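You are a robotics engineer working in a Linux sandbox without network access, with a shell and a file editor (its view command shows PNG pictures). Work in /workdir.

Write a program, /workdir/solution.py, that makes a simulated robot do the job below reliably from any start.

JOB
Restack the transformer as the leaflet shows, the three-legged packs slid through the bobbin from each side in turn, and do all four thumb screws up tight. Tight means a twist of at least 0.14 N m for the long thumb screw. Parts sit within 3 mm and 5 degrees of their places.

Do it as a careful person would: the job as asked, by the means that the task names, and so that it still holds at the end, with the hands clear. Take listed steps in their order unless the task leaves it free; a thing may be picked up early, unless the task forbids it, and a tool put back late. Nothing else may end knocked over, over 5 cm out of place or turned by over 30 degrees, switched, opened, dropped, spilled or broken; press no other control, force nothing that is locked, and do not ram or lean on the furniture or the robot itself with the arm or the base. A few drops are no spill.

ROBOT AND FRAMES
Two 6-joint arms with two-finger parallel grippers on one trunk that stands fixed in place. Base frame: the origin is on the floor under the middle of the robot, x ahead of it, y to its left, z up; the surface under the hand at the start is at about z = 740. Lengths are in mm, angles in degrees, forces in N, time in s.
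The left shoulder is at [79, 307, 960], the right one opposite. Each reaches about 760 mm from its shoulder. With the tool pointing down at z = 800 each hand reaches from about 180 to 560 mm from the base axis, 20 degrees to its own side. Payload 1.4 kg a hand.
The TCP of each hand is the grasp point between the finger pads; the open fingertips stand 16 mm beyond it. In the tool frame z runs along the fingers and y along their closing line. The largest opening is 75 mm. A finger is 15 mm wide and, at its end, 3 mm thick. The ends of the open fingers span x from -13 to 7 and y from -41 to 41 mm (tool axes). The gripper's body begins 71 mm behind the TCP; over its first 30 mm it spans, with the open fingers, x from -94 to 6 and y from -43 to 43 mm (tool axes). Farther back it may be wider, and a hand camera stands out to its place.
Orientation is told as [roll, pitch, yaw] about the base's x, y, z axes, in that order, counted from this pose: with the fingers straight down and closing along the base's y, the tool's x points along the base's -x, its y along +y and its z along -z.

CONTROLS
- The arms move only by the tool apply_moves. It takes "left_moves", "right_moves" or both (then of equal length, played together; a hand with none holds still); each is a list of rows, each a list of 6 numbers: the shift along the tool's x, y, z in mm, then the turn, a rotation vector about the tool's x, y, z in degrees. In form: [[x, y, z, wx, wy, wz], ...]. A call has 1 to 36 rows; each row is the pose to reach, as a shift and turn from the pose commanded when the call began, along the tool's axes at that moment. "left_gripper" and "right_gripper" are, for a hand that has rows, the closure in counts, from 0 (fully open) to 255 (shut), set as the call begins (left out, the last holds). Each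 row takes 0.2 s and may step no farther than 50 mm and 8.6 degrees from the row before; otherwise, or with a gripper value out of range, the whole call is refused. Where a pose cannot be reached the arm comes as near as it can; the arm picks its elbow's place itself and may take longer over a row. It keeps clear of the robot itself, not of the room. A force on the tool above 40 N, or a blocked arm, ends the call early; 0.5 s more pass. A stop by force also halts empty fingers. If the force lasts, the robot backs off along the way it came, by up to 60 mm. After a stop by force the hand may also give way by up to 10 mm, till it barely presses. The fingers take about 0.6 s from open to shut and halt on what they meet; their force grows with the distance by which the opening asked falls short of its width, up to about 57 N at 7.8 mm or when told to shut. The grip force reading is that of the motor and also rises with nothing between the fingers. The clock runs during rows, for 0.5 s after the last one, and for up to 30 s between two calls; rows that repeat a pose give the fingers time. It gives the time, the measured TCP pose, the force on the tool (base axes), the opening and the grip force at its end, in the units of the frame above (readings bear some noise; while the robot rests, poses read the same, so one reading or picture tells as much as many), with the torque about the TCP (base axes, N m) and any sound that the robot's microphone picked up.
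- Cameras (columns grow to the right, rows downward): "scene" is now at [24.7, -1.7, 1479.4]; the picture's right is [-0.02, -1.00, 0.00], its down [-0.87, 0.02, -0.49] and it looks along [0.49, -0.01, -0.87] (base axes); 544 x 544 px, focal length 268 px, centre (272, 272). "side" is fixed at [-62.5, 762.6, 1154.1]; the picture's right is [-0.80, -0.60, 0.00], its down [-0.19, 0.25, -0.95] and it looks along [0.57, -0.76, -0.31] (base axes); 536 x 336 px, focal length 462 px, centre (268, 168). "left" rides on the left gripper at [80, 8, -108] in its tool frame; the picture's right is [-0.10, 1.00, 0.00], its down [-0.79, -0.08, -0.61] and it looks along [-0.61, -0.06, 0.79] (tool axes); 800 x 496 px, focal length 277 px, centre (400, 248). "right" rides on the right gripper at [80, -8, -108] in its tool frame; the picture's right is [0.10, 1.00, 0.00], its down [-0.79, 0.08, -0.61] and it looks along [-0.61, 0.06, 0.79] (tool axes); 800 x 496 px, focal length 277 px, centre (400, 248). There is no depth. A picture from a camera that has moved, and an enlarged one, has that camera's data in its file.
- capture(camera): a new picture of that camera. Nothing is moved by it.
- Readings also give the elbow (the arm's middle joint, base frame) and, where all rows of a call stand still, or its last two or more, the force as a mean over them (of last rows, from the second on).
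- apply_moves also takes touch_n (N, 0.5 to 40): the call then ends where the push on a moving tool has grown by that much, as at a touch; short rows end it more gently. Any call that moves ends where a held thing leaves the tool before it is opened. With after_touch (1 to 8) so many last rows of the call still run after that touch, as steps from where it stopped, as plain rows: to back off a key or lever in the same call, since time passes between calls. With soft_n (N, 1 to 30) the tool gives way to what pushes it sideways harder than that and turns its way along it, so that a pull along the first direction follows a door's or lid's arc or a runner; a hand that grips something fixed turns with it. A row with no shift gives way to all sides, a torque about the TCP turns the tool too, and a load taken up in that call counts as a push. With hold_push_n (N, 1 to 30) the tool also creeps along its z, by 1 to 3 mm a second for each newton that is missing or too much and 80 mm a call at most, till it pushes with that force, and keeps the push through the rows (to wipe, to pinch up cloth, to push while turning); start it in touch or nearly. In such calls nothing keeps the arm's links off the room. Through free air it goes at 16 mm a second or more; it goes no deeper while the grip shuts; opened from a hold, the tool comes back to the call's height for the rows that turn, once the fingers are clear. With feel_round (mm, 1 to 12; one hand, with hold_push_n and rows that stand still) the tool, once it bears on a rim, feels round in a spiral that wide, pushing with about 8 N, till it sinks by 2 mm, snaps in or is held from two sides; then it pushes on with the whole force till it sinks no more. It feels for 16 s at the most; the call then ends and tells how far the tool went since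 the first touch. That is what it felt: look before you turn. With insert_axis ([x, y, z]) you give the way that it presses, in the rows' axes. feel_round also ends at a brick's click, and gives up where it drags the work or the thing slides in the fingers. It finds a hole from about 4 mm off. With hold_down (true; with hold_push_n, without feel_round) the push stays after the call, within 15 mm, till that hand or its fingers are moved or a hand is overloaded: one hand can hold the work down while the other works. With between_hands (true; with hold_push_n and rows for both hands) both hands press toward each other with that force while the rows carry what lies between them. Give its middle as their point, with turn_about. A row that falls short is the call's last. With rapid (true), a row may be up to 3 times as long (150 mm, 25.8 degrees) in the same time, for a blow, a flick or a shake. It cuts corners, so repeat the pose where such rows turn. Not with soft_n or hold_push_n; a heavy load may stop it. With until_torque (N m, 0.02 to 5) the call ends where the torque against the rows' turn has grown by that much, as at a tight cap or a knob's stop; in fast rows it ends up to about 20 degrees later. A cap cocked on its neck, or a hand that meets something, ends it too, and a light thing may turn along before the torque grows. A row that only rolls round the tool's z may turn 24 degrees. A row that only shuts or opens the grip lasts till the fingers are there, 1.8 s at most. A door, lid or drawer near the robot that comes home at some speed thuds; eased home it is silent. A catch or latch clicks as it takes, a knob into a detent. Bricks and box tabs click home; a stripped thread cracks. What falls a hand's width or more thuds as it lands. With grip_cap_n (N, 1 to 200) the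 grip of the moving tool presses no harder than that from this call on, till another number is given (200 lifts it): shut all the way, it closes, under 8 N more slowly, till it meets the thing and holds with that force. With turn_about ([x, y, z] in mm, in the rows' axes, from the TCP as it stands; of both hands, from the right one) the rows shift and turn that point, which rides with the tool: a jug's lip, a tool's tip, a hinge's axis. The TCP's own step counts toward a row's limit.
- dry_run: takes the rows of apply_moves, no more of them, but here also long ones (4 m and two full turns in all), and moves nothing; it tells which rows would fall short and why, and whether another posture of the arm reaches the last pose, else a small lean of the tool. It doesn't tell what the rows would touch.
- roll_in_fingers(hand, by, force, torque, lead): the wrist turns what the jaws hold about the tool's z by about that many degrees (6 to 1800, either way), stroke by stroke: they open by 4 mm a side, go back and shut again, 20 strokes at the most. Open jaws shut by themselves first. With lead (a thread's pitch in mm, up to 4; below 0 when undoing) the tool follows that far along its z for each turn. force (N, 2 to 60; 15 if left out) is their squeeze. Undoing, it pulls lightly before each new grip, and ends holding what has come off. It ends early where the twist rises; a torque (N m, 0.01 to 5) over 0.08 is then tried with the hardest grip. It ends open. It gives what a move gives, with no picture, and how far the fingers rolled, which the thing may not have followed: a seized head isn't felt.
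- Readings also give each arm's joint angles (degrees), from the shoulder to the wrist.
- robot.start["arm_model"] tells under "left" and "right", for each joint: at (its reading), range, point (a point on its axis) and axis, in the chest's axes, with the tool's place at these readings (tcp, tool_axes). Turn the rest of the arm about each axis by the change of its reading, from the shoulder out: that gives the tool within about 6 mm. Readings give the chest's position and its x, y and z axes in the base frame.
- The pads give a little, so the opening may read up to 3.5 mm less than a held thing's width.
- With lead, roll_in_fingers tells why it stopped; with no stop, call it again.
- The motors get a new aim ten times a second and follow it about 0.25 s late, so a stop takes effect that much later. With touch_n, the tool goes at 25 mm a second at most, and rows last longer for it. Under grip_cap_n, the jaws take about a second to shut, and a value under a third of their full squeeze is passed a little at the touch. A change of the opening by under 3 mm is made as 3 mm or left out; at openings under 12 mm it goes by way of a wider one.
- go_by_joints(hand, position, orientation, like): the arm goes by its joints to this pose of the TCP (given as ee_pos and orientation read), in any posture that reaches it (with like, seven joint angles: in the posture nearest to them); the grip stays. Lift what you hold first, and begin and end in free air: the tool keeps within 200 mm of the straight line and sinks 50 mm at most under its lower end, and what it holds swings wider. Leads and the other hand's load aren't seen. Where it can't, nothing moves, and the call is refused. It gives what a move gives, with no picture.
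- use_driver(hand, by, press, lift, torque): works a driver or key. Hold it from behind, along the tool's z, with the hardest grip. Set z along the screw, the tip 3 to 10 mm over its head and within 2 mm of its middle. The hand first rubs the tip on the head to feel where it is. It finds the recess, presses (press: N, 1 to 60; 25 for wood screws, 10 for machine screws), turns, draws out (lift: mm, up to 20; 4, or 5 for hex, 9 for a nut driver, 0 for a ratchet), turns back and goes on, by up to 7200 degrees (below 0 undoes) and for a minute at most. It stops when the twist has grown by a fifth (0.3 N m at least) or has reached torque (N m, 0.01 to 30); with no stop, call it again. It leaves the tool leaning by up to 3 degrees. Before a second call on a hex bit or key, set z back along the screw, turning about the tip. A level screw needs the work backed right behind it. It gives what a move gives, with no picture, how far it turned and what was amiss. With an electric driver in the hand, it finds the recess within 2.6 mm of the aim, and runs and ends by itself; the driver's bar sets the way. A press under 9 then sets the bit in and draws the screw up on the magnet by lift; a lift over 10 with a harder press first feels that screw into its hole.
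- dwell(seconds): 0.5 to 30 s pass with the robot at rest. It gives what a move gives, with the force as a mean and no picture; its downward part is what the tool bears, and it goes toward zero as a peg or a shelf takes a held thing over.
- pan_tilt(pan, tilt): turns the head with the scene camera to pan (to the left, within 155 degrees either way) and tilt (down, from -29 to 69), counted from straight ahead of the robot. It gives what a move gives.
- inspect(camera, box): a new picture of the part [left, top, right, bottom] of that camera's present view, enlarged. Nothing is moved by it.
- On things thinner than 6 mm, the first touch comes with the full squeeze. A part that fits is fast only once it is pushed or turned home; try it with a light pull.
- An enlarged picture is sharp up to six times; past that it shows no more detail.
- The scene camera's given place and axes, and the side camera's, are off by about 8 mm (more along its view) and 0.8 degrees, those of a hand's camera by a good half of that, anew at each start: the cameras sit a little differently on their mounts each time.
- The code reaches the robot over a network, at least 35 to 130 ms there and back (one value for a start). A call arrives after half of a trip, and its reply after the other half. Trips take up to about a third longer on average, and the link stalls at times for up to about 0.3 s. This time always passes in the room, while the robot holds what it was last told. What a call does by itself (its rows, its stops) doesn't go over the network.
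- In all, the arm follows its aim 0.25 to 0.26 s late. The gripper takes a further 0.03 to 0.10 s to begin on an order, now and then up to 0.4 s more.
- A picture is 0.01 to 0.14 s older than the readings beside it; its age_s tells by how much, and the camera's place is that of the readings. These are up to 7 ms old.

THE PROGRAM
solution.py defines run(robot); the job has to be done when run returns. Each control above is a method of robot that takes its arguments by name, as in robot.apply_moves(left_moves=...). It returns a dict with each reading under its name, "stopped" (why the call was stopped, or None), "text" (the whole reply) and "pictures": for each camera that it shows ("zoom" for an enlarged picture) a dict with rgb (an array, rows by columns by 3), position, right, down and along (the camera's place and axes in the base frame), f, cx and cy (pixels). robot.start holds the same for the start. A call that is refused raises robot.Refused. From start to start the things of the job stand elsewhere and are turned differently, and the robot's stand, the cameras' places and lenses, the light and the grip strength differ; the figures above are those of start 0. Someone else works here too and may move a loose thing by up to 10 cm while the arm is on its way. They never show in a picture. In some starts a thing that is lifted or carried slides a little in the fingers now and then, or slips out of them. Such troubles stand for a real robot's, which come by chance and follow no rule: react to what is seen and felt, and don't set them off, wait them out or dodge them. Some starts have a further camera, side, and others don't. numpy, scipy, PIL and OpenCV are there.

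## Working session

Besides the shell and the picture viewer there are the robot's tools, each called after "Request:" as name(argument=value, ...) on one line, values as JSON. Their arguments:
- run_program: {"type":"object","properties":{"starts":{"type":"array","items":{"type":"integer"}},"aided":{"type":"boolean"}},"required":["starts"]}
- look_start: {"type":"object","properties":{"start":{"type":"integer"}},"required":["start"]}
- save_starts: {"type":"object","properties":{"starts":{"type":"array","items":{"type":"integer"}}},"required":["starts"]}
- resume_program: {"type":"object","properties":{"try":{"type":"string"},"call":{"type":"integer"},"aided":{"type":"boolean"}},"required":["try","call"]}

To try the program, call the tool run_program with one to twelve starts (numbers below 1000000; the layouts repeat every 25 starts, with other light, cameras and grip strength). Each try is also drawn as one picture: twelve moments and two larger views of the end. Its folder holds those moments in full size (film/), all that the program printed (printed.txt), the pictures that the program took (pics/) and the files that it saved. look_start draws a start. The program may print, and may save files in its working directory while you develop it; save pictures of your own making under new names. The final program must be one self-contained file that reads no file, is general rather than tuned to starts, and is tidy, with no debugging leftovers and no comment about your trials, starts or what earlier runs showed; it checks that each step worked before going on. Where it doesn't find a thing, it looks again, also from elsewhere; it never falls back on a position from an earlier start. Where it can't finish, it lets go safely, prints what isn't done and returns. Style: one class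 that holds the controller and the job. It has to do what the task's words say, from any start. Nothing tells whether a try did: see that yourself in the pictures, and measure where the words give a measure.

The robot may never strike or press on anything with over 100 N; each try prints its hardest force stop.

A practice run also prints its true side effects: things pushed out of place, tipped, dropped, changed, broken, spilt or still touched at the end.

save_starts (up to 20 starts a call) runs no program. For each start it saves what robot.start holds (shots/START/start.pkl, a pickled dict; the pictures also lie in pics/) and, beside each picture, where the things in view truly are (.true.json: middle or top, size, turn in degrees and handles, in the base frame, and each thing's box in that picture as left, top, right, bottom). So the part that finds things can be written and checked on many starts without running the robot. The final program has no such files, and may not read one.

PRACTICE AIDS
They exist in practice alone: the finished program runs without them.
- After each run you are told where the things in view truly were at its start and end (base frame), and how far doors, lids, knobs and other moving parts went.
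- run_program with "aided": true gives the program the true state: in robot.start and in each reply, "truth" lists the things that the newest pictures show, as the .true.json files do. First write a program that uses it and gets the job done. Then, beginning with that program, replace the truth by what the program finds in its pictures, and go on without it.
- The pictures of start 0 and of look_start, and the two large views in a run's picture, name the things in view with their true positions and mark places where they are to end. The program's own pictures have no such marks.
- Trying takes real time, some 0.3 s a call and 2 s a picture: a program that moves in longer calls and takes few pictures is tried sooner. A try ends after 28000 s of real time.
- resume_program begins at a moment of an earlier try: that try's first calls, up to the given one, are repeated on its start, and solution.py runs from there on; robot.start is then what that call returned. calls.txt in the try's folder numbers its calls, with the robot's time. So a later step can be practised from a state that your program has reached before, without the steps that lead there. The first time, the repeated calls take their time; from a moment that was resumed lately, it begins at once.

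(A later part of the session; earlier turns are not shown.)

```bash
cd /workdir && cat src/parts.py
```

```text
# ---------------------------------------------------------------- the parts (mm; the work's origin is the top middle of the brass frame)
TABLE_Z, BOARD_Z, PLATE_Z, TABLE_EDGE_X, LEAFLET_X = -34.0, -22.0, -11.2, -205.0, 198.0
BOARD, PLATE, RACK = (-165, 144.5, -390, 390), (-49.8, 49.8, -69.8, 69.8), (95.3, 121.3, -304.3, -135.6)
HOLE_X, HOLE_Y, LAYER, STACK_Z, RAIL_HEIGHT = 27.5, 22.0, 8.0, 32.0, 7.0
LEVEL, HALF_TURNS = np.eye(3), [pose(turn(axis, angle)) for axis, angle in (("z", 0), ("z", 180), ("x", 180), ("y", 180))]


def foot_shape():
    edges = [prism(rect(-32.95, 32.95, -27.42, 27.42), -11.1, 0), prism(rect(-22.1, 22.1, -16.8, 16.8)[::-1], -11.1, 0, upright=0),
             prism(rect(*PLATE), -21.4, PLATE_Z, 0.4, 0.2, 0, 4)]
    edges += [ring(sx * HOLE_X, sy * HOLE_Y, 0, 2.25) for sx in (1, -1) for sy in (1, -1)]
    walls = [rect(-33, -22.1, -27.45, 27.45), rect(22.1, 33, -27.45, 27.45), rect(-33, 33, 16.8, 27.45), rect(-33, 33, -27.45, -16.8)]
    return shape(edges, [block(w, -11.1, 0) for w in walls] + [block(rect(*PLATE), BOARD_Z, PLATE_Z)])


def board_shape():
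    edges = [prism(rect(*BOARD), TABLE_Z, BOARD_Z, 1, 0.2, 0, 5), prism(rect(*RACK), BOARD_Z, 18.5, 1, 0.6, 1, 3)]
    return shape(edges, [block(rect(*BOARD), TABLE_Z, BOARD_Z), block(rect(*RACK), BOARD_Z, 18.5)])


def room_shape():
    """The table and the leaflet behind the board."""
    leaflet = [(LEAFLET_X + dx + 0.15 * h, y, TABLE_Z + h) for dx in (0, 150) for y in (-300, 300) for h in (0, 380)]
    return shape([np.zeros((0, 13))], [block(rect(-260, 600, -1000, 1000), TABLE_Z - 60, TABLE_Z), solid(leaflet)])


def part(name, count, edges, solids, painted, rounds=(), **traits):
    """A loose part. Its grips are (site, closing axis, width, depths of the fingertips under the site, cost)."""
    defaults = {"rests": [LEVEL], "twins": HALF_TURNS, "period": 180, "weight_at": (0, 0, 0), "long_axis": None, "force": 200, "rails": None}
    return shape(edges, solids, rounds, name=name, count=count, painted=np.array([s[0] for s in painted]), **{**defaults, **traits})


def rails_shape(*outlines):
    """The wooden strips on which a pack is laid out, in the pack's frame."""
    return shape([prism(r, -11, -5, gap=4) for r in outlines], [block(r, -11, -5) for r in outlines])


def e_shape():
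    W, H, a, b, back, t = 32.92, 21.92, 22.15, 10.85, 11.13, 3.83
    outline = [(-W, -H), (-a, -H), (-a, back), (-b, back), (-b, 1.1 - H), (1.1 - b, -H), (b - 1.1, -H), (b, 1.1 - H), (b, back),
               (a, back), (a, -H), (W, -H), (W, H), (-W, H)]
    solids = [block(r, -t, t) for r in (rect(-W, W, back, H), rect(-W, -a, -H, H), rect(a, W, -H, H), rect(-b, b, -H, H))]
    return part("three-legged pack", 4, [prism(outline, -t, t), ring(HOLE_X, 16.5, t, 2.75), ring(-HOLE_X, 16.5, t, 2.75)], solids, solids,
                marks=[(x, y, 0) for x in (-27, 27) for y in (-20, 16)], colour="steel", size=50, twins=HALF_TURNS[::3], period=360, grips=[((0, 2, 0), (1, 0, 0), 66, (1.7,), 0)],
                rails=rails_shape(rect(-25, 25, 13, 20), rect(-25, 25, -11, -4)))


def i_shape():
    outline, t = rect(-32.9, 32.9, -5.23, 5.23), 3.83
    solids = [block(outline, -t, t)]
    return part("straight pack", 4, [prism(outline, -t, t), ring(HOLE_X, 0, t, 2.74), ring(-HOLE_X, 0, t, 2.74)], solids, solids,
                marks=[(x, 0, 0) for x in (-27, 27)], colour="steel", size=30, rests=[LEVEL, turn("x", 90), turn("x", -90)], long_axis=0, grips=[((0, 0, 0), (1, 0, 0), 66, (1.7,), 0)],
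                rails=rails_shape(rect(-17, 17, -4, 4)))


def bobbin_shape():
    W, H, L, t, a, b, w, h = 21.5, 26.95, 16.05, 1.2, 11.87, 17.28, 21.0, 26.5
    tape = prism([(w - 4, -h), (w, 4 - h), (w, h - 4), (w - 4, h), (4 - w, h), (-w, h - 4), (-w, 4 - h), (4 - w, -h)], -5.1, 5.1, 1, 1, 0)
    tape[:, 9:12] = tape[:, 6:9]
    edges = [prism(rect(-W, W, -H, H), L - t, L, 0.7, 0.7, 0), prism(rect(-W, W, -H, H), -L, t - L, 0.7, 0.7, 0),
             prism(rect(-a, a, -b, b)[::-1], -L, L, 1, 1, 0), tape]
    solids = [block(r, z0, z1) for z0, z1, X, Y in ((L - t, L, W, H), (-L, t - L, W, H), (-L, L, w - 2, h - 2))
              for r in (rect(-X, -a, -Y, Y), rect(a, X, -Y, Y), rect(-X, X, b, Y), rect(-X, X, -Y, -b))]
    upright = pose(turn("x", 90))
    grips = [((0, 0, 0), (0, 1, 0), 32, (-8,), 0), ((0, 0, 0), (1, 0, 0), 43, (-8,), 0.3), ((0, 0, 0), (0, 0, 1), 54, (-4,), 1)]
    return part("bobbin", 1, [moved_edges(upright, np.vstack(edges))], moved_solids(upright, solids), [block(rect(-w, w, -L, L), -h, h)],
                marks=[(x, y, z) for x in (-18, 18) for y in (-13, 13) for z in (-20, 20)], colour="coil", size=45, rests=[LEVEL, turn("x", 90), turn("y", 90)], grips=grips, force=20)


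def bracket_shape():
    plate, fin = rect(-32.9, 32.9, -4.95, 9.75), rect(-20.8, 20.8, 7.75, 9.75)
    edges = [prism(plate, 0, 2, 1, 0.7, 0), prism(fin, 2, 13.85, 1, 0, 1), ring(HOLE_X, 0, 2, 2.82), ring(-HOLE_X, 0, 2, 2.82),
             ring(HOLE_X, 0, 0, 2.82, -1), ring(-HOLE_X, 0, 0, 2.82, -1)]
    solids = [block(plate, 0, 2), block(fin, 0, 13.85)]
    grips = [((x, 8.75, 8), (0, 1, 0), 2, (3, 1), abs(x) / 30) for x in (0, 10, -10)] + [((0, 2.4, 1), (1, 0, 0), 66, (3.5, 1), 1)]
    return part("bracket", 2, edges, solids, solids, marks=[(x, 0, 0) for x in (-27, 27)], colour="brass", size=30, rests=[LEVEL, turn("x", -90), turn("x", 135)],
                twins=HALF_TURNS[:1], period=360, weight_at=(0, 4.5, 3.3), long_axis=0, grips=grips)


def screw_shape():
    head, collar, shank = block(circle(0, 0, 8.5), -6, 6), block(circle(0, 0, 3.9, 8), -20, -6), block(circle(0, 0, 1.9, 6), -60, -20)
    edges = [rim(5.9, 8.3, 1, 1, 24), rim(-5.9, 8.3, -1, 0.6, 24), rim(-19.9, 4, -1, 0.6, 10), line((0, 0, -60), (0, 0, -20), (0, 0, 0), (0, 0, 0))]
    grips = [((0, 0, 0), None, 18, (4.5, 2.5), 0), ((0, 0, -14.5), None, 8, (3, 1.5), 2.5), ((0, 0, -29), None, 4, (2,), 4)]
    return part("thumb screw", 4, edges, [head, collar, shank], [head], [(8.9, -5.3, 5.3, 1.0), (4.05, -20, -6, 1.0), (1.95, -57, -20, 0.8)],
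                marks=[(0, 0, -60), (0, 0, -42)], colour="steel", size=18, rests=[turn("y", 90)], twins=HALF_TURNS[:1], period=360, weight_at=(0, 0, -12), long_axis=2, grips=grips)


@lru_cache(maxsize=None)
def hand_shape(opening):
    """Fingers, gripper body, wrist and hand camera, in the tool's frame."""
    sections = ((16, -4.5, 0, 3), (-12, -31, 0.6, 7.8), (-36, -58, 2, 18), (-47, -94, 2.5, 23), (-62, -94, 3, 24))
    solids, edges = [], []
    for s in (1, -1):
        corners = [[(x, s * (opening / 2 + y), z) for x in (x0, 6.5) for y in (inner, outer)] for z, x0, inner, outer in sections]
        solids += [solid(a + b, 0) for a, b in zip(corners, corners[1:])]
        edges += [line(a, b, (0, 0, 0), (0, 0, 0), gap=4) for a, b in zip(corners[0], corners[1])]
    camera = [np.array([80, y, -108]) + a * np.array([-0.61, 0, 0.79]) + d * np.array([-0.79, 0, -0.61])
              for y in (-26, 26) for a in (5, -26) for d in (-24, 24)]
    solids += [block(rect(-97, 8, -45, 45), -104, -62, 0), block(rect(-82, -6, -38, 38), -200, -100, 0), solid(camera, 0),
               block(rect(-10, 75, -24, 24), -160, -128, 0)]
    return shape(edges, solids)


@lru_cache(maxsize=None)
def hand_bulk(opening):
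    return bulk([(hand_shape(opening), ORIGIN)])


def finger_outline(opening):
    """The outline of the fingers as their own camera sees it."""
    runs = (([(6, 3.04, 14), (6, 7.6, -11.95), (6, 23.58, -50.6)], 1.0, 1.5), ([(6, 0.8, 15.5), (6, 2.2, 15.5)], 2.0, 0.45),
            ([(-5.75, 0, 15), (-23.24, 0.34, -5), (-42.14, 1.76, -25)], 1.0, 2.2))
    edges = []
    for s in (1, -1):
        for points, weight, step in runs:
            points = [(x, s * (opening / 2 + y), z) for x, y, z in points]
            edges += [line(a, b, (1, 0, 0), (1, 0, 0), weight, step) for a, b in zip(points, points[1:])]
    return shape(edges, [])


def joined(items):
    """One model made of several at their poses."""
    return shape([moved_edges(T, model["edges"]) for model, T in items], [s for model, T in items for s in moved_solids(T, model["solids"])])


ORIGIN = np.eye(4)
PAD, FINGERTIP = np.array([0, 0, 12.5]), np.array([(6.2, 0, 15.7), (-4.2, 0, 15.7)])
FINGER_MARKS = np.array([(0, y, 14) for y in (-25, 25)] + [(0, 0, -30)], float)
SURE, LIKELY = 0.72, 0.5
FOOT, FIXTURE, ROOM = foot_shape(), board_shape(), room_shape()
LINK = shape([np.zeros((0, 13))], [block(circle(0, 0, 42, 8), -38, 38)])
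BOBBIN, E_PACK, I_PACK, BRACKET, SCREW = KINDS = bobbin_shape(), e_shape(), i_shape(), bracket_shape(), screw_shape()


def floor_height(points):
    height = np.full(np.shape(points)[:-1], TABLE_Z)
    for (x0, x1, y0, y1), z in ((BOARD, BOARD_Z), (PLATE, PLATE_Z)):
        height[(points[..., 0] > x0) & (points[..., 0] < x1) & (points[..., 1] > y0) & (points[..., 1] < y1)] = z
    return height


def height_over_floor(kind, T):
    points = move(T, kind["points"])
    return float((points[:, 2] - floor_height(points)).min())


def laid_down(kind, R, place):
    """The pose in which the part, turned by R, comes to rest with its origin over the place."""
    tilts = np.array([R])
    if kind["long_axis"] is not None:
        across = unit(np.cross([0, 0, 1], R[:, kind["long_axis"]]))
        tilts = Rot.from_rotvec(np.arange(-30, 31, 2.0)[:, None] * across, degrees=True).as_matrix() @ R
    points = kind["points"] @ tilts.transpose(0, 2, 1) + [place[0], place[1], 0]
    z = (floor_height(points) - points[..., 2]).max(1)
    best = np.argmin(z + tilts[:, 2] @ kind["weight_at"])
    return pose(tilts[best], (place[0], place[1], z[best]))


def right_way_up(kind, T):
    return max((T @ twin for twin in kind["twins"]), key=lambda twin: round(twin[2, 2], 3))


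def fit_part(kind, guesses, view, radius, spread, level=True, keep=3):
    """The best fit of a part near the guesses, with a score that also counts its colour."""
    best = {"score": 0.0, "match": 0.0, "count": 0}
    for T in search(kind, guesses, view, radius, level, keep=keep):
        fit = refine(kind, T, [view], spread)
        colour = colour_score(kind, fit["T"], view, scale_for(view, T[:3, 3], 0.6)[0], 0)
        fit["score"] = fit["match"] * fit["count"] / (fit["count"] + 8) + 0.3 * float(np.sum(colour))
        best = max(best, fit, key=lambda item: item["score"])
    return best


def find_parts(kind, view, known, count):
    """Fits of up to so many parts of a kind that the known solids don't explain, the best first."""
    middle = on_level(view, np.array(view["rgb"].shape[1::-1]) / 2, BOARD_Z)
    seeds = blobs(view, kind["colour"], kind["size"], middle, known)
    x, y, _ = on_level(view, seeds, TABLE_Z).T
    fits = []
    for uv in seeds[(x > TABLE_EDGE_X) & (x < LEAFLET_X + 60) & (np.abs(y) < 510) & (ray_of(view, seeds)[:, 2] < -0.2)][:2 * count + 3]:
        place, best = on_level(view, uv, BOARD_Z + 8), {"score": 0.0}
        part_view = crop(view, place, 100, known)
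        for rest in kind["rests"]:
            if best["score"] < SURE:
                rise = RAIL_HEIGHT if kind["rails"] and rest is LEVEL else 0.0
                place = on_level(view, uv, laid_down(kind, rest, place)[2, 3] + rise)
                guesses = [lifted(laid_down(kind, turn("z", yaw) @ rest, place), rise) for yaw in np.arange(0, kind["period"], 7.5)]
                fit = fit_part(kind, guesses, part_view, 0.4 * kind["size"] + 5, (8, 8, 5, 6, 6, 8))
                best = max(best, fit, key=lambda item: item["score"])
        fits.append(best)
        if sum(fit["score"] > SURE for fit in fits) > count:
            break
    found = []
    for fit in sorted(fits, key=lambda item: -item["score"]):
        if fit["score"] > LIKELY and TABLE_EDGE_X < fit["T"][0, 3] < LEAFLET_X - 12 and all(np.linalg.norm(fit["T"][:3, 3] - other["T"][:3, 3]) > 0.6 * kind["size"] for other in found):
            found.append(fit)
    return found[:count]


def way_out(T):
    """The steepest way up in the plane of the fingers, for tool poses."""
    y = T[..., :3, 1]
    up = [0, 0, 1] - y * y[..., 2:]
    return up / np.linalg.norm(up, axis=-1, keepdims=True)


def grip_options(kind, T):
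    """Ways to take the part that lies at T: the tool's poses, and for each the part's width and a cost."""
    poses, widths, costs = [], [], []
    for site, axis, width, depths, price in kind["grips"]:
        if axis is None:
            lines = [(turn(T[:3, 2], roll) @ unit(np.cross([0, 0, 1], T[:3, 2])), abs(roll) / 20) for roll in (0, 14, -14, 28, -28)]
        else:
            lines = [(T[:3, :3] @ axis, 0.0)]
        for closing, extra in lines:
            if abs(closing[2]) > 0.6:
                continue
            down = unit(closing * closing[2] - [0, 0, 1])
            for y in (closing, -closing):
                for pitch in range(-50, 31, 8):
                    R = np.array([np.cross(y, down), y, down]).T @ turn("y", pitch)
                    lowest = ((FINGERTIP - PAD) @ R.T @ down).max()
                    for k, depth in enumerate(depths):
                        poses.append(pose(R, move(T, site) - R @ PAD + (depth - lowest) * down))
                        widths.append(width)
                        costs.append(price + extra + 0.7 * k + ((pitch + 10) / 45) ** 2)
    return np.array(poses).reshape(-1, 4, 4), np.array(widths), np.array(costs)


def step_of(kind, goal, entry, entry_tolerance, tolerance, drop, facing=(0, 0, 0)):
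    """A part's move: to the entry, then straight to the goal, where it is let go from drop mm above; the camera is best on the facing side."""
    poses = np.array([goal @ twin for twin in kind["twins"]])
    return {"kind": kind, "poses": poses, "costs": np.zeros(len(poses)), "entry": np.array(entry, float), "entry_tolerance": entry_tolerance,
            "tolerance": tolerance, "drop": drop, "facing": np.array(facing, float)}


def leaflet_steps():
    """The bobbin; four layers, each a straight pack and a three-legged one from the other side; the two brackets."""
    steps = [step_of(BOBBIN, pose(None, (0, 0, 15.9)), (0, 0, 13), (0.55, 0.55, 1.2), (1.2, 1.2, 1.5), 1.5)]
    for layer, side in enumerate((1, -1, 1, -1)):
        z, turned = LAYER * (layer + 0.5), turn("z", 90 + 90 * side)
        steps += [step_of(I_PACK, pose(None, (0, HOLE_Y * side, z)), (0, 5 * side, 3), (1.5, 1.5, 1.5), (0.4, 0.4, 0.9), 1.0, (0, 2 * side, 0)),
                  step_of(E_PACK, pose(turned, (0, -5.5 * side, z)), (0, -36 * side, 0.7), (0.5, 1.2, 0.6), (0.45, 0.45, 0.8), 0.6, (0, -2 * side, 0))]
    for side in (1, -1):
        steps.append(step_of(BRACKET, pose(turn("z", 90 - 90 * side), (0, (HOLE_Y - 0.2) * side, STACK_Z)), (0, 2 * side, 4), (1.5, 1.5, 1.5), (0.45, 0.4, 0.8), 0.9))
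    return steps
```

```bash
cd /workdir && cat src/vis.py
```

```text
# ---------------------------------------------------------------- shapes
FACES = 16


def move(T, points):
    return np.asarray(points, float) @ T[:3, :3].T + T[:3, 3]


def rect(x0, x1, y0, y1):
    return [(x0, y0), (x1, y0), (x1, y1), (x0, y1)]


def circle(x, y, r, n=12):
    a = np.arange(n) * 2 * np.pi / n
    return np.c_[x + r * np.cos(a), y + r * np.sin(a)]


def solid(points, grow=-0.2):
    """Convex body round the points, as its corners and a fixed number of planes."""
    planes = np.unique(np.round(ConvexHull(points).equations, 5), axis=0)
    planes[:, 3] -= grow
    return np.asarray(points, float), np.resize(planes, (FACES, 4))


def block(outline, z0, z1, grow=-0.2):
    return solid([(x, y, z) for x, y in outline for z in (z0, z1)], grow)


def moved_solids(T, solids):
    return [(move(T, corners), planes @ inv(T)) for corners, planes in solids]


def line(a, b, n1, n2, weight=1.0, gap=2.0):
    """Samples along an edge: point, direction, the two faces' normals, weight."""
    a, b = np.array(a, float), np.array(b, float)
    n = max(int(np.linalg.norm(b - a) / gap), 1)
    points = a + (b - a) * ((np.arange(n) + 0.5) / n)[:, None]
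    return np.c_[points, np.tile(np.r_[unit(b - a), n1, n2, weight], (n, 1))]


def prism(outline, z0, z1, top=1.0, bottom=0.5, upright=0.5, gap=2.0):
    """Edge samples of an upright prism; a clockwise outline makes a hole."""
    P = np.array(outline, float)
    normals = [np.r_[unit([b[1] - a[1], a[0] - b[0]]), 0] for a, b in zip(P, np.roll(P, -1, 0))]
    rows = []
    for i, (a, b) in enumerate(zip(P, np.roll(P, -1, 0))):
        rows += [line([*a, z1], [*b, z1], normals[i], (0, 0, 1), top, gap),
                 line([*a, z0], [*b, z0], normals[i], (0, 0, -1), bottom, gap),
                 line([*a, z0], [*a, z1], normals[i], normals[i - 1], upright, gap)]
    rows = np.vstack(rows)
    return rows[rows[:, 12] > 0]


def ring(x, y, z, r, up=1.0, weight=1.0, n=12):
    """Edge samples of a bore's mouth in a level face."""
    P = circle(0, 0, 1, n)
    face = np.tile([0, 0, up], (n, 1))
    return np.c_[P * r + [x, y], np.full(n, z), -P[:, 1], P[:, 0], np.zeros(n), face, face, np.full(n, weight)]


def moved_edges(T, E):
    R = T[:3, :3].T
    return np.c_[move(T, E[:, :3]), E[:, 3:6] @ R, E[:, 6:9] @ R, E[:, 9:12] @ R, E[:, 12]]


def rim(z, r, up, weight, n):
    """Edge samples round the end of a cylinder on the z axis."""
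    E = ring(0, 0, z, r, up, weight, n)
    E[:, 9:12] = np.c_[E[:, :2] / r, np.zeros(n)]
    return E


def shape(edges, solids, rounds=(), **traits):
    """A model: edges and cylinders (radius, from, to, weight) to be seen, solids and points that take up room."""
    points = np.vstack([corners for corners, _ in solids] + [E[:, :3] for E in edges])
    points = points[np.unique(np.round(points / 2.5), axis=0, return_index=True)[1]]
    return {"edges": np.vstack(edges), "solids": list(solids), "rounds": list(rounds), "points": points, **traits}


def bulk(items):
    """Models at their poses, merged for clearance tests."""
    solids = [s for model, T in items for s in moved_solids(T, model["solids"])]
    return {"points": np.vstack([move(T, model["points"]) for model, T in items]), "planes": np.array([s[1] for s in solids]),
            "low": np.array([s[0].min(0) for s in solids]), "high": np.array([s[0].max(0) for s in solids])}


def gap(points, body, far):
    """A lower bound of the distance from the points to the body's solids, far at the most."""
    near = ((points[:, None] > body["low"] - far) & (points[:, None] < body["high"] + far)).all(2)
    if not near.any():
        return far
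    points, planes = points[near.any(1)], body["planes"][near.any(0)].reshape(-1, 4)
    return min(far, float((points @ planes[:, :3].T + planes[:, 3]).reshape(len(points), -1, FACES).max(2).min()))


def clearance(body, T, world, far=15.0):
    points = move(inv(T), world["points"])
    points = points[((points > body["low"].min(0) - far) & (points < body["high"].max(0) + far)).all(1)]
    return min(gap(points, body, far), gap(move(T, body["points"]), world, far))


def in_line(solids, eye, centre, radius):
    """The solids that may stand between the eye and a ball."""
    kept = []
    for item in solids:
        middle = item[0].mean(0)
        share = np.clip((middle - eye) @ (centre - eye) / ((centre - eye) @ (centre - eye)), 0, 1)
        if np.linalg.norm(eye + share * (centre - eye) - middle) < np.linalg.norm(item[0] - middle, axis=1).max() + radius * share:
            kept.append(item)
    return kept


def hidden(points, eye, solids):
    """Which points lie behind one of the solids, seen from the eye."""
    if not len(solids) or not len(points):
        return np.zeros(len(points), bool)
    planes = np.concatenate([s[1] for s in solids])
    a = (points @ planes[:, :3].T + planes[:, 3]).reshape(len(points), -1, FACES)
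    b = (planes[:, :3] @ eye + planes[:, 3]).reshape(1, -1, FACES) - a
    t = -a / np.where(np.abs(b) < 1e-9, 1e-9, b)
    enter = np.where(b < 0, t, 0).max(2)
    leave = np.where(b >= 0, t, 1).min(2)
    return (enter < leave).any(1)


def rounded_outline(E, radius, eye):
    """Where edges that are rounded off show as an outline."""
    ray, n1, n2 = eye - E[:, :3], E[:, 6:9], E[:, 9:12]
    a, b = (ray * n1).sum(1, keepdims=True), (ray * n2).sum(1, keepdims=True)
    inward = n1 + n2 - (np.abs(b) * n1 + np.abs(a) * n2) / np.hypot(a, b)
    return np.c_[E[:, :3] - radius * inward, E[:, 3:]][(a * b < 0).ravel()]


def seen_edges(model, T, view):
    """The model's edge samples that the view should show, in the model's frame."""
    eye = move(inv(T), view["T"][:3, 3])
    E = [model["edges"]]
    for r, z0, z1, weight in model["rounds"]:
        far = max(np.hypot(eye[0], eye[1]), r + 1)
        for sign in (1, -1):
            a = np.arctan2(eye[1], eye[0]) + sign * np.arccos(r / far)
            x, y = r * np.cos(a), r * np.sin(a)
            E.append(line([x, y, z0], [x, y, z1], unit(eye), unit(eye), weight, 1.2))
    E = np.vstack(E + [rounded_outline(*model["rounded"], eye)] if "rounded" in model else E)
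    ray = eye - E[:, :3]
    ray /= np.linalg.norm(ray, axis=1)[:, None]
    E = E[np.maximum((ray * E[:, 6:9]).sum(1), (ray * E[:, 9:12]).sum(1)) > 0.08]
    uv, depth = project(view, move(T, E[:, :3]))
    h, w = view["rgb"].shape[:2]
    E = E[(depth > 20) & (uv[:, 0] > 3) & (uv[:, 0] < w - 4) & (uv[:, 1] > 3) & (uv[:, 1] < h - 4)]
    E = E[~hidden(E[:, :3], eye, model["solids"])]
    return E[~hidden(move(T, E[:, :3]), view["T"][:3, 3], view["cover"])]


# ---------------------------------------------------------------- pictures
def camera_pose(picture):
    U, _, V = np.linalg.svd(np.array([picture["right"], picture["down"], picture["along"]], float).T)
    return pose(U @ V, picture["position"])


def make_view(picture, T, cover=()):
    """A picture with its camera's pose and the solids that stand in its way."""
    rgb = np.ascontiguousarray(picture["rgb"][:, :, :3])
    return {"rgb": rgb, "f": picture["f"], "c": np.array([picture["cx"], picture["cy"]]) - 0.5, "T": T, "cover": list(cover),
            "cast": np.median(tints(rgb[::8, ::8]).reshape(-1, 3), axis=0), "cache": {}}


def tints(rgb):
    """Redness, blueness and brightness, as logarithms."""
    L = np.log(rgb.astype(np.float32) + 2)
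    return np.stack([L[..., 0] - L[..., 1], L[..., 2] - L[..., 1], L[..., 1]], -1)


def crop(view, centre, radius, cover=()):
    """The part of the view round a ball, with more solids that may stand in its way."""
    uv, depth = project(view, centre)
    half, size = radius * view["f"] / max(depth, 40), view["rgb"].shape[1::-1]
    low = np.clip(uv - half, 0, np.subtract(size, 16)).astype(int)
    high = np.clip(uv + half, low + 16, size).astype(int)
    part = dict(view, rgb=view["rgb"][low[1]:high[1], low[0]:high[0]], c=view["c"] - low, cache={})
    part["cover"] = in_line(view["cover"] + list(cover), view["T"][:3, 3], centre, radius)
    return part


def project(view, points):
    P = move(inv(view["T"]), points)
    return view["c"] + view["f"] * P[..., :2] / np.maximum(P[..., 2:], 1e-3), P[..., 2]


def ray_of(view, uv):
    uv = np.asarray(uv, float)
    return np.concatenate([(uv - view["c"]) / view["f"], np.ones_like(uv[..., :1])], -1) @ view["T"][:3, :3].T


def on_level(view, uv, z):
    ray, eye = ray_of(view, uv), view["T"][:3, 3]
    return eye + ray * (z - eye[2]) / ray[..., 2:]


def slopes(image, blur):
    """Colour gradients, relative to the brightness round about."""
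    image = cv2.GaussianBlur(image.astype(np.float32), (0, 0), blur)
    level = cv2.GaussianBlur(image.mean(2), (0, 0), 4 * blur)[:, :, None] + 25
    return [cv2.Sobel(image, cv2.CV_32F, dx, 1 - dx) * (blur / 8) / level for dx in (1, 0)]


def sample(image, uv):
    uv = uv.astype(np.float32)
    return cv2.remap(image, uv[..., 0], uv[..., 1], cv2.INTER_LINEAR, borderMode=cv2.BORDER_REPLICATE)


def strength(g):
    return g / (g + 0.04)


def edge_geometry(view, T, E):
    P = move(T, E[:, :3])
    uv, depth = project(view, P)
    along = project(view, P + 0.1 * E[:, 3:6] @ T[:3, :3].T)[0] - uv
    along /= np.linalg.norm(along, axis=1)[:, None] + 1e-9
    return P, uv, np.c_[-along[:, 1], along[:, 0]], depth


def edge_offsets(view, uv, normal, reach):
    """For each sample, how far along its normal the picture's edge lies (px), and how strong it is."""
    if "slopes" not in view["cache"]:
        view["cache"]["slopes"] = slopes(view["rgb"], 1.0)
    gx, gy = view["cache"]["slopes"]
    steps = np.arange(-int(reach) - 2, int(reach) + 3)
    at = uv[:, None] + steps[None, :, None] * normal[:, None]
    along = (normal[:, ::-1] * [1, -1])[:, None]
    across = sum(sample(gx, at + k * along) * normal[:, 0, None, None] + sample(gy, at + k * along) * normal[:, 1, None, None]
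                 for k in (-1.5, 0, 1.5)) / 3
    g = np.linalg.norm(across, axis=2)
    peak = (g[:, 1:-1] >= g[:, :-2]) & (g[:, 1:-1] > g[:, 2:])
    merit = peak * strength(g[:, 1:-1]) * np.exp(-0.5 * (steps[1:-1] / (0.7 * reach + 0.5)) ** 2)
    k, i = merit.argmax(1) + 1, np.arange(len(uv))
    a, b, c = g[i, k - 1], g[i, k], g[i, k + 1]
    offset = steps[k] + np.clip(0.5 * (a - c) / np.minimum(a - 2 * b + c, -1e-6), -0.5, 0.5)
    return offset, np.where(peak.any(1), np.clip((b - 0.006) / (b + 0.02), 0, 1), 0)


def twist(T, T0):
    """Shift (mm) and turn (degrees) from T0 to T, in the outer axes."""
    return np.r_[T[:3, 3] - T0[:3, 3], rotvec(T[:3, :3] @ T0[:3, :3].T)]


def twisted(T, d):
    return pose(from_rotvec(d[3:]) @ T[:3, :3], T[:3, 3] + d[:3])


def refine(model, T, views, spread, prior=None, reaches=(1.6, 1.0, 0.6, 0.4, 0.3)):
    """Fits the model's pose to the pictures' edges; spread is the prior's 6 deviations or its information matrix."""
    prior = T if prior is None else prior
    spread = np.asarray(spread, float)
    known = spread if spread.ndim == 2 else np.diag(1 / spread ** 2)
    info, match, count = known, 0.0, 0
    for step, reach in enumerate(reaches):
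        if step in (0, 2):
            visible = [seen_edges(model, T, view) for view in views]
        rows = []
        for view, E in zip(views, visible):
            if not len(E):
                continue
            P, uv, normal, depth = edge_geometry(view, T, E)
            scale = view["f"] / depth
            span = max(reach * np.median(scale), 1.5)
            offset, firm = edge_offsets(view, uv, normal, span)
            lateral = np.c_[normal, -((uv - view["c"]) * normal).sum(1) / view["f"]] @ view["T"][:3, :3].T
            J = np.c_[lateral, np.radians(np.cross(P - T[:3, 3], lateral))]
            rows.append(np.c_[J, offset / scale, firm, E[:, 12], np.maximum(0.4 * reach, 0.6 / scale)])
        if not rows:
            break
        rows = np.vstack(rows)
        J, miss, firm, weight, soft = rows[:, :6], rows[:, 6], rows[:, 7], rows[:, 8], rows[:, 9]
        d = np.zeros(6)
        for _ in range(4):
            near = 1 / (1 + ((miss - J @ d) / soft) ** 2) ** 2
            w = near * firm * weight / (2.5 * soft) ** 2
            info = known + J.T @ (J * w[:, None])
            d = np.linalg.solve(info, J.T @ (w * miss) - known @ twist(T, prior))
        T = twisted(T, d)
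        match, count = float((np.sqrt(near) * firm * weight).sum() / weight.sum()), len(rows)
    return {"T": T, "match": match, "count": count, "info": info}


def coarse_maps(view, scale):
    """The picture shrunk, as edge strengths in eight directions."""
    key = ("coarse", scale)
    if key not in view["cache"]:
        small = cv2.resize(view["rgb"], None, fx=scale, fy=scale, interpolation=cv2.INTER_AREA)
        gx, gy = slopes(small, 0.7)
        maps = []
        for a in np.arange(8) * np.pi / 8:
            across = np.linalg.norm(gx * np.float32(np.cos(a)) + gy * np.float32(np.sin(a)), axis=2)
            along = np.linalg.norm(gy * np.float32(np.cos(a)) - gx * np.float32(np.sin(a)), axis=2)
            maps.append(cv2.GaussianBlur(strength(np.maximum(across - 0.8 * along, 0)), (0, 0), 0.7))
        view["cache"][key] = maps
    return view["cache"][key]


def shifted_sum(maps, which, uv, weight, radius):
    """Weighted sum of map values at the points, for every shift within the radius."""
    h, w = maps[0].shape
    total = np.zeros((2 * radius + 1, 2 * radius + 1), np.float32)
    for k, (u, v), gain in zip(which, np.round(uv).astype(int).tolist(), weight.tolist()):
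        u0, u1, v0, v1 = max(u - radius, 0), min(u + radius + 1, w), max(v - radius, 0), min(v + radius + 1, h)
        if u1 > u0 and v1 > v0:
            total[v0 - v + radius:v1 - v + radius, u0 - u + radius:u1 - u + radius] += gain * maps[k][v0:v1, u0:u1]
    return total


def outline_mask(view, solids, scale=1.0):
    h, w = view["rgb"].shape[:2]
    mask = np.zeros((int(round(h * scale)), int(round(w * scale))), np.uint8)
    for corners, _ in solids:
        uv, depth = project(view, corners)
        if depth.min() > 5:
            cv2.fillConvexPoly(mask, cv2.convexHull(np.round(((uv + 0.5) * scale - 0.5) * 8).astype(np.int32)), 1, shift=3)
    return mask


def scale_for(view, point, grain):
    """The shrinking that leaves about grain mm a pixel at the point, and the pixels a mm that remain."""
    per_mm = view["f"] / max(project(view, point)[1], 40)
    scale = float(min(1.0, 2 ** (np.round(2 * np.log2(1 / (grain * per_mm))) / 2)))
    return scale, per_mm * scale


def colour_map(view, colour, scale):
    """How much each pixel looks like the colour, from 0 to 1, compared with the wood."""
    if (colour, scale) not in view["cache"]:
        small = cv2.GaussianBlur(cv2.resize(view["rgb"], None, fx=scale, fy=scale, interpolation=cv2.INTER_AREA), (0, 0), 0.8)
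        red, blue, light = np.moveaxis(tints(small) - view["cast"], -1, 0)
        plain = np.clip((0.17 - red + blue) / 0.1, 0, 1)
        grey, dark = (blue - red - 0.08) / 0.16, (-light - 0.45) / 0.45
        maps = {"blue": (blue - red - 0.5) / 0.25, "brass": (-blue - 0.12) / 0.15 * np.clip((0.28 - red) / 0.1, 0, 1),
                "coil": (red - blue - 0.35) / 0.2, "steel": np.maximum(grey, dark * plain) * (blue - red < 0.75)}
        view["cache"][colour, scale] = np.clip(maps[colour], 0, 1).astype(np.float32)
    return view["cache"][colour, scale]


def colour_score(model, T, view, scale, radius):
    """How well the model's colour fills its outline and ends there, for every shift within the radius."""
    corners, free = move(T, model["painted"]), 1 - outline_mask(view, view["cover"], scale)
    inside = outline_mask(view, [(c, None) for c in corners], scale)
    border = cv2.dilate(inside, np.ones((9, 9), np.uint8)) - cv2.dilate(inside, np.ones((3, 3), np.uint8))
    score = 0
    for mask, gain in ((inside * free, 1.0), (border * free, -0.6)):
        uv = np.argwhere(mask)[:, ::-1]
        uv = uv[::len(uv) // 60 + 1]
        score = score + shifted_sum([colour_map(view, model["colour"], scale)], [0] * len(uv), uv, np.full(len(uv), gain / (len(uv) + 3)), radius)
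    return score


def search(model, guesses, view, radius, level=False, grain=0.6, keep=3):
    """Slides each guessed pose over the picture, by up to radius mm; gives the best poses."""
    scale, per_mm = scale_for(view, guesses[0][:3, 3], grain)
    maps, r = coarse_maps(view, scale), int(radius * per_mm) + 1
    grid = np.arange(-r, r + 1) / r
    cost = 0.04 * (grid[:, None] ** 2 + grid[None, :] ** 2)
    found = []
    for T in guesses:
        E = seen_edges(model, T, view)
        if len(E) < 12:
            continue
        E = E[::len(E) // 200 + 1]
        _, uv, normal, _ = edge_geometry(view, T, E)
        which = np.round(np.arctan2(normal[:, 1], normal[:, 0]) * 8 / np.pi).astype(int) % 8
        score = shifted_sum(maps, which, (uv + 0.5) * scale - 0.5, E[:, 12] / (E[:, 12].sum() + 10), r) - cost
        if level and "colour" in model:
            score = score + 0.3 * colour_score(model, T, view, scale, r)
        for _ in range(2):
            v, u = np.unravel_index(score.argmax(), score.shape)
            centre, depth = project(view, T[:3, 3])
            at = centre + np.array([u - r, v - r]) / scale
            p = on_level(view, at, T[2, 3]) if level else view["T"][:3, 3] + ray_of(view, at) * depth
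            found.append((float(score[v, u]), pose(T[:3, :3], p)))
            score[max(v - 3, 0):v + 4, max(u - 3, 0):u + 4] = -1
    return [T for _, T in sorted(found, key=lambda item: -item[0])[:keep]]


def blobs(view, colour, size, point, known=()):
    """Pixels where patches of the colour, about size mm across, are densest, the densest first."""
    scale, per_mm = scale_for(view, point, 1.5)
    image = colour_map(view, colour, scale) * (1 - outline_mask(view, view["cover"] + list(known), scale))
    sigma = 0.3 * size * per_mm
    image = cv2.GaussianBlur(image, (0, 0), sigma) - 0.7 * cv2.GaussianBlur(image, (0, 0), 2.5 * sigma)
    peaks = np.argwhere((image >= cv2.dilate(image, np.ones((int(2 * sigma) | 1,) * 2, np.uint8))) & (image > 0.08))
    peaks = peaks[np.argsort(-image[tuple(peaks.T)])]
    return (peaks[:, ::-1] + 0.5) / scale - 0.5
```

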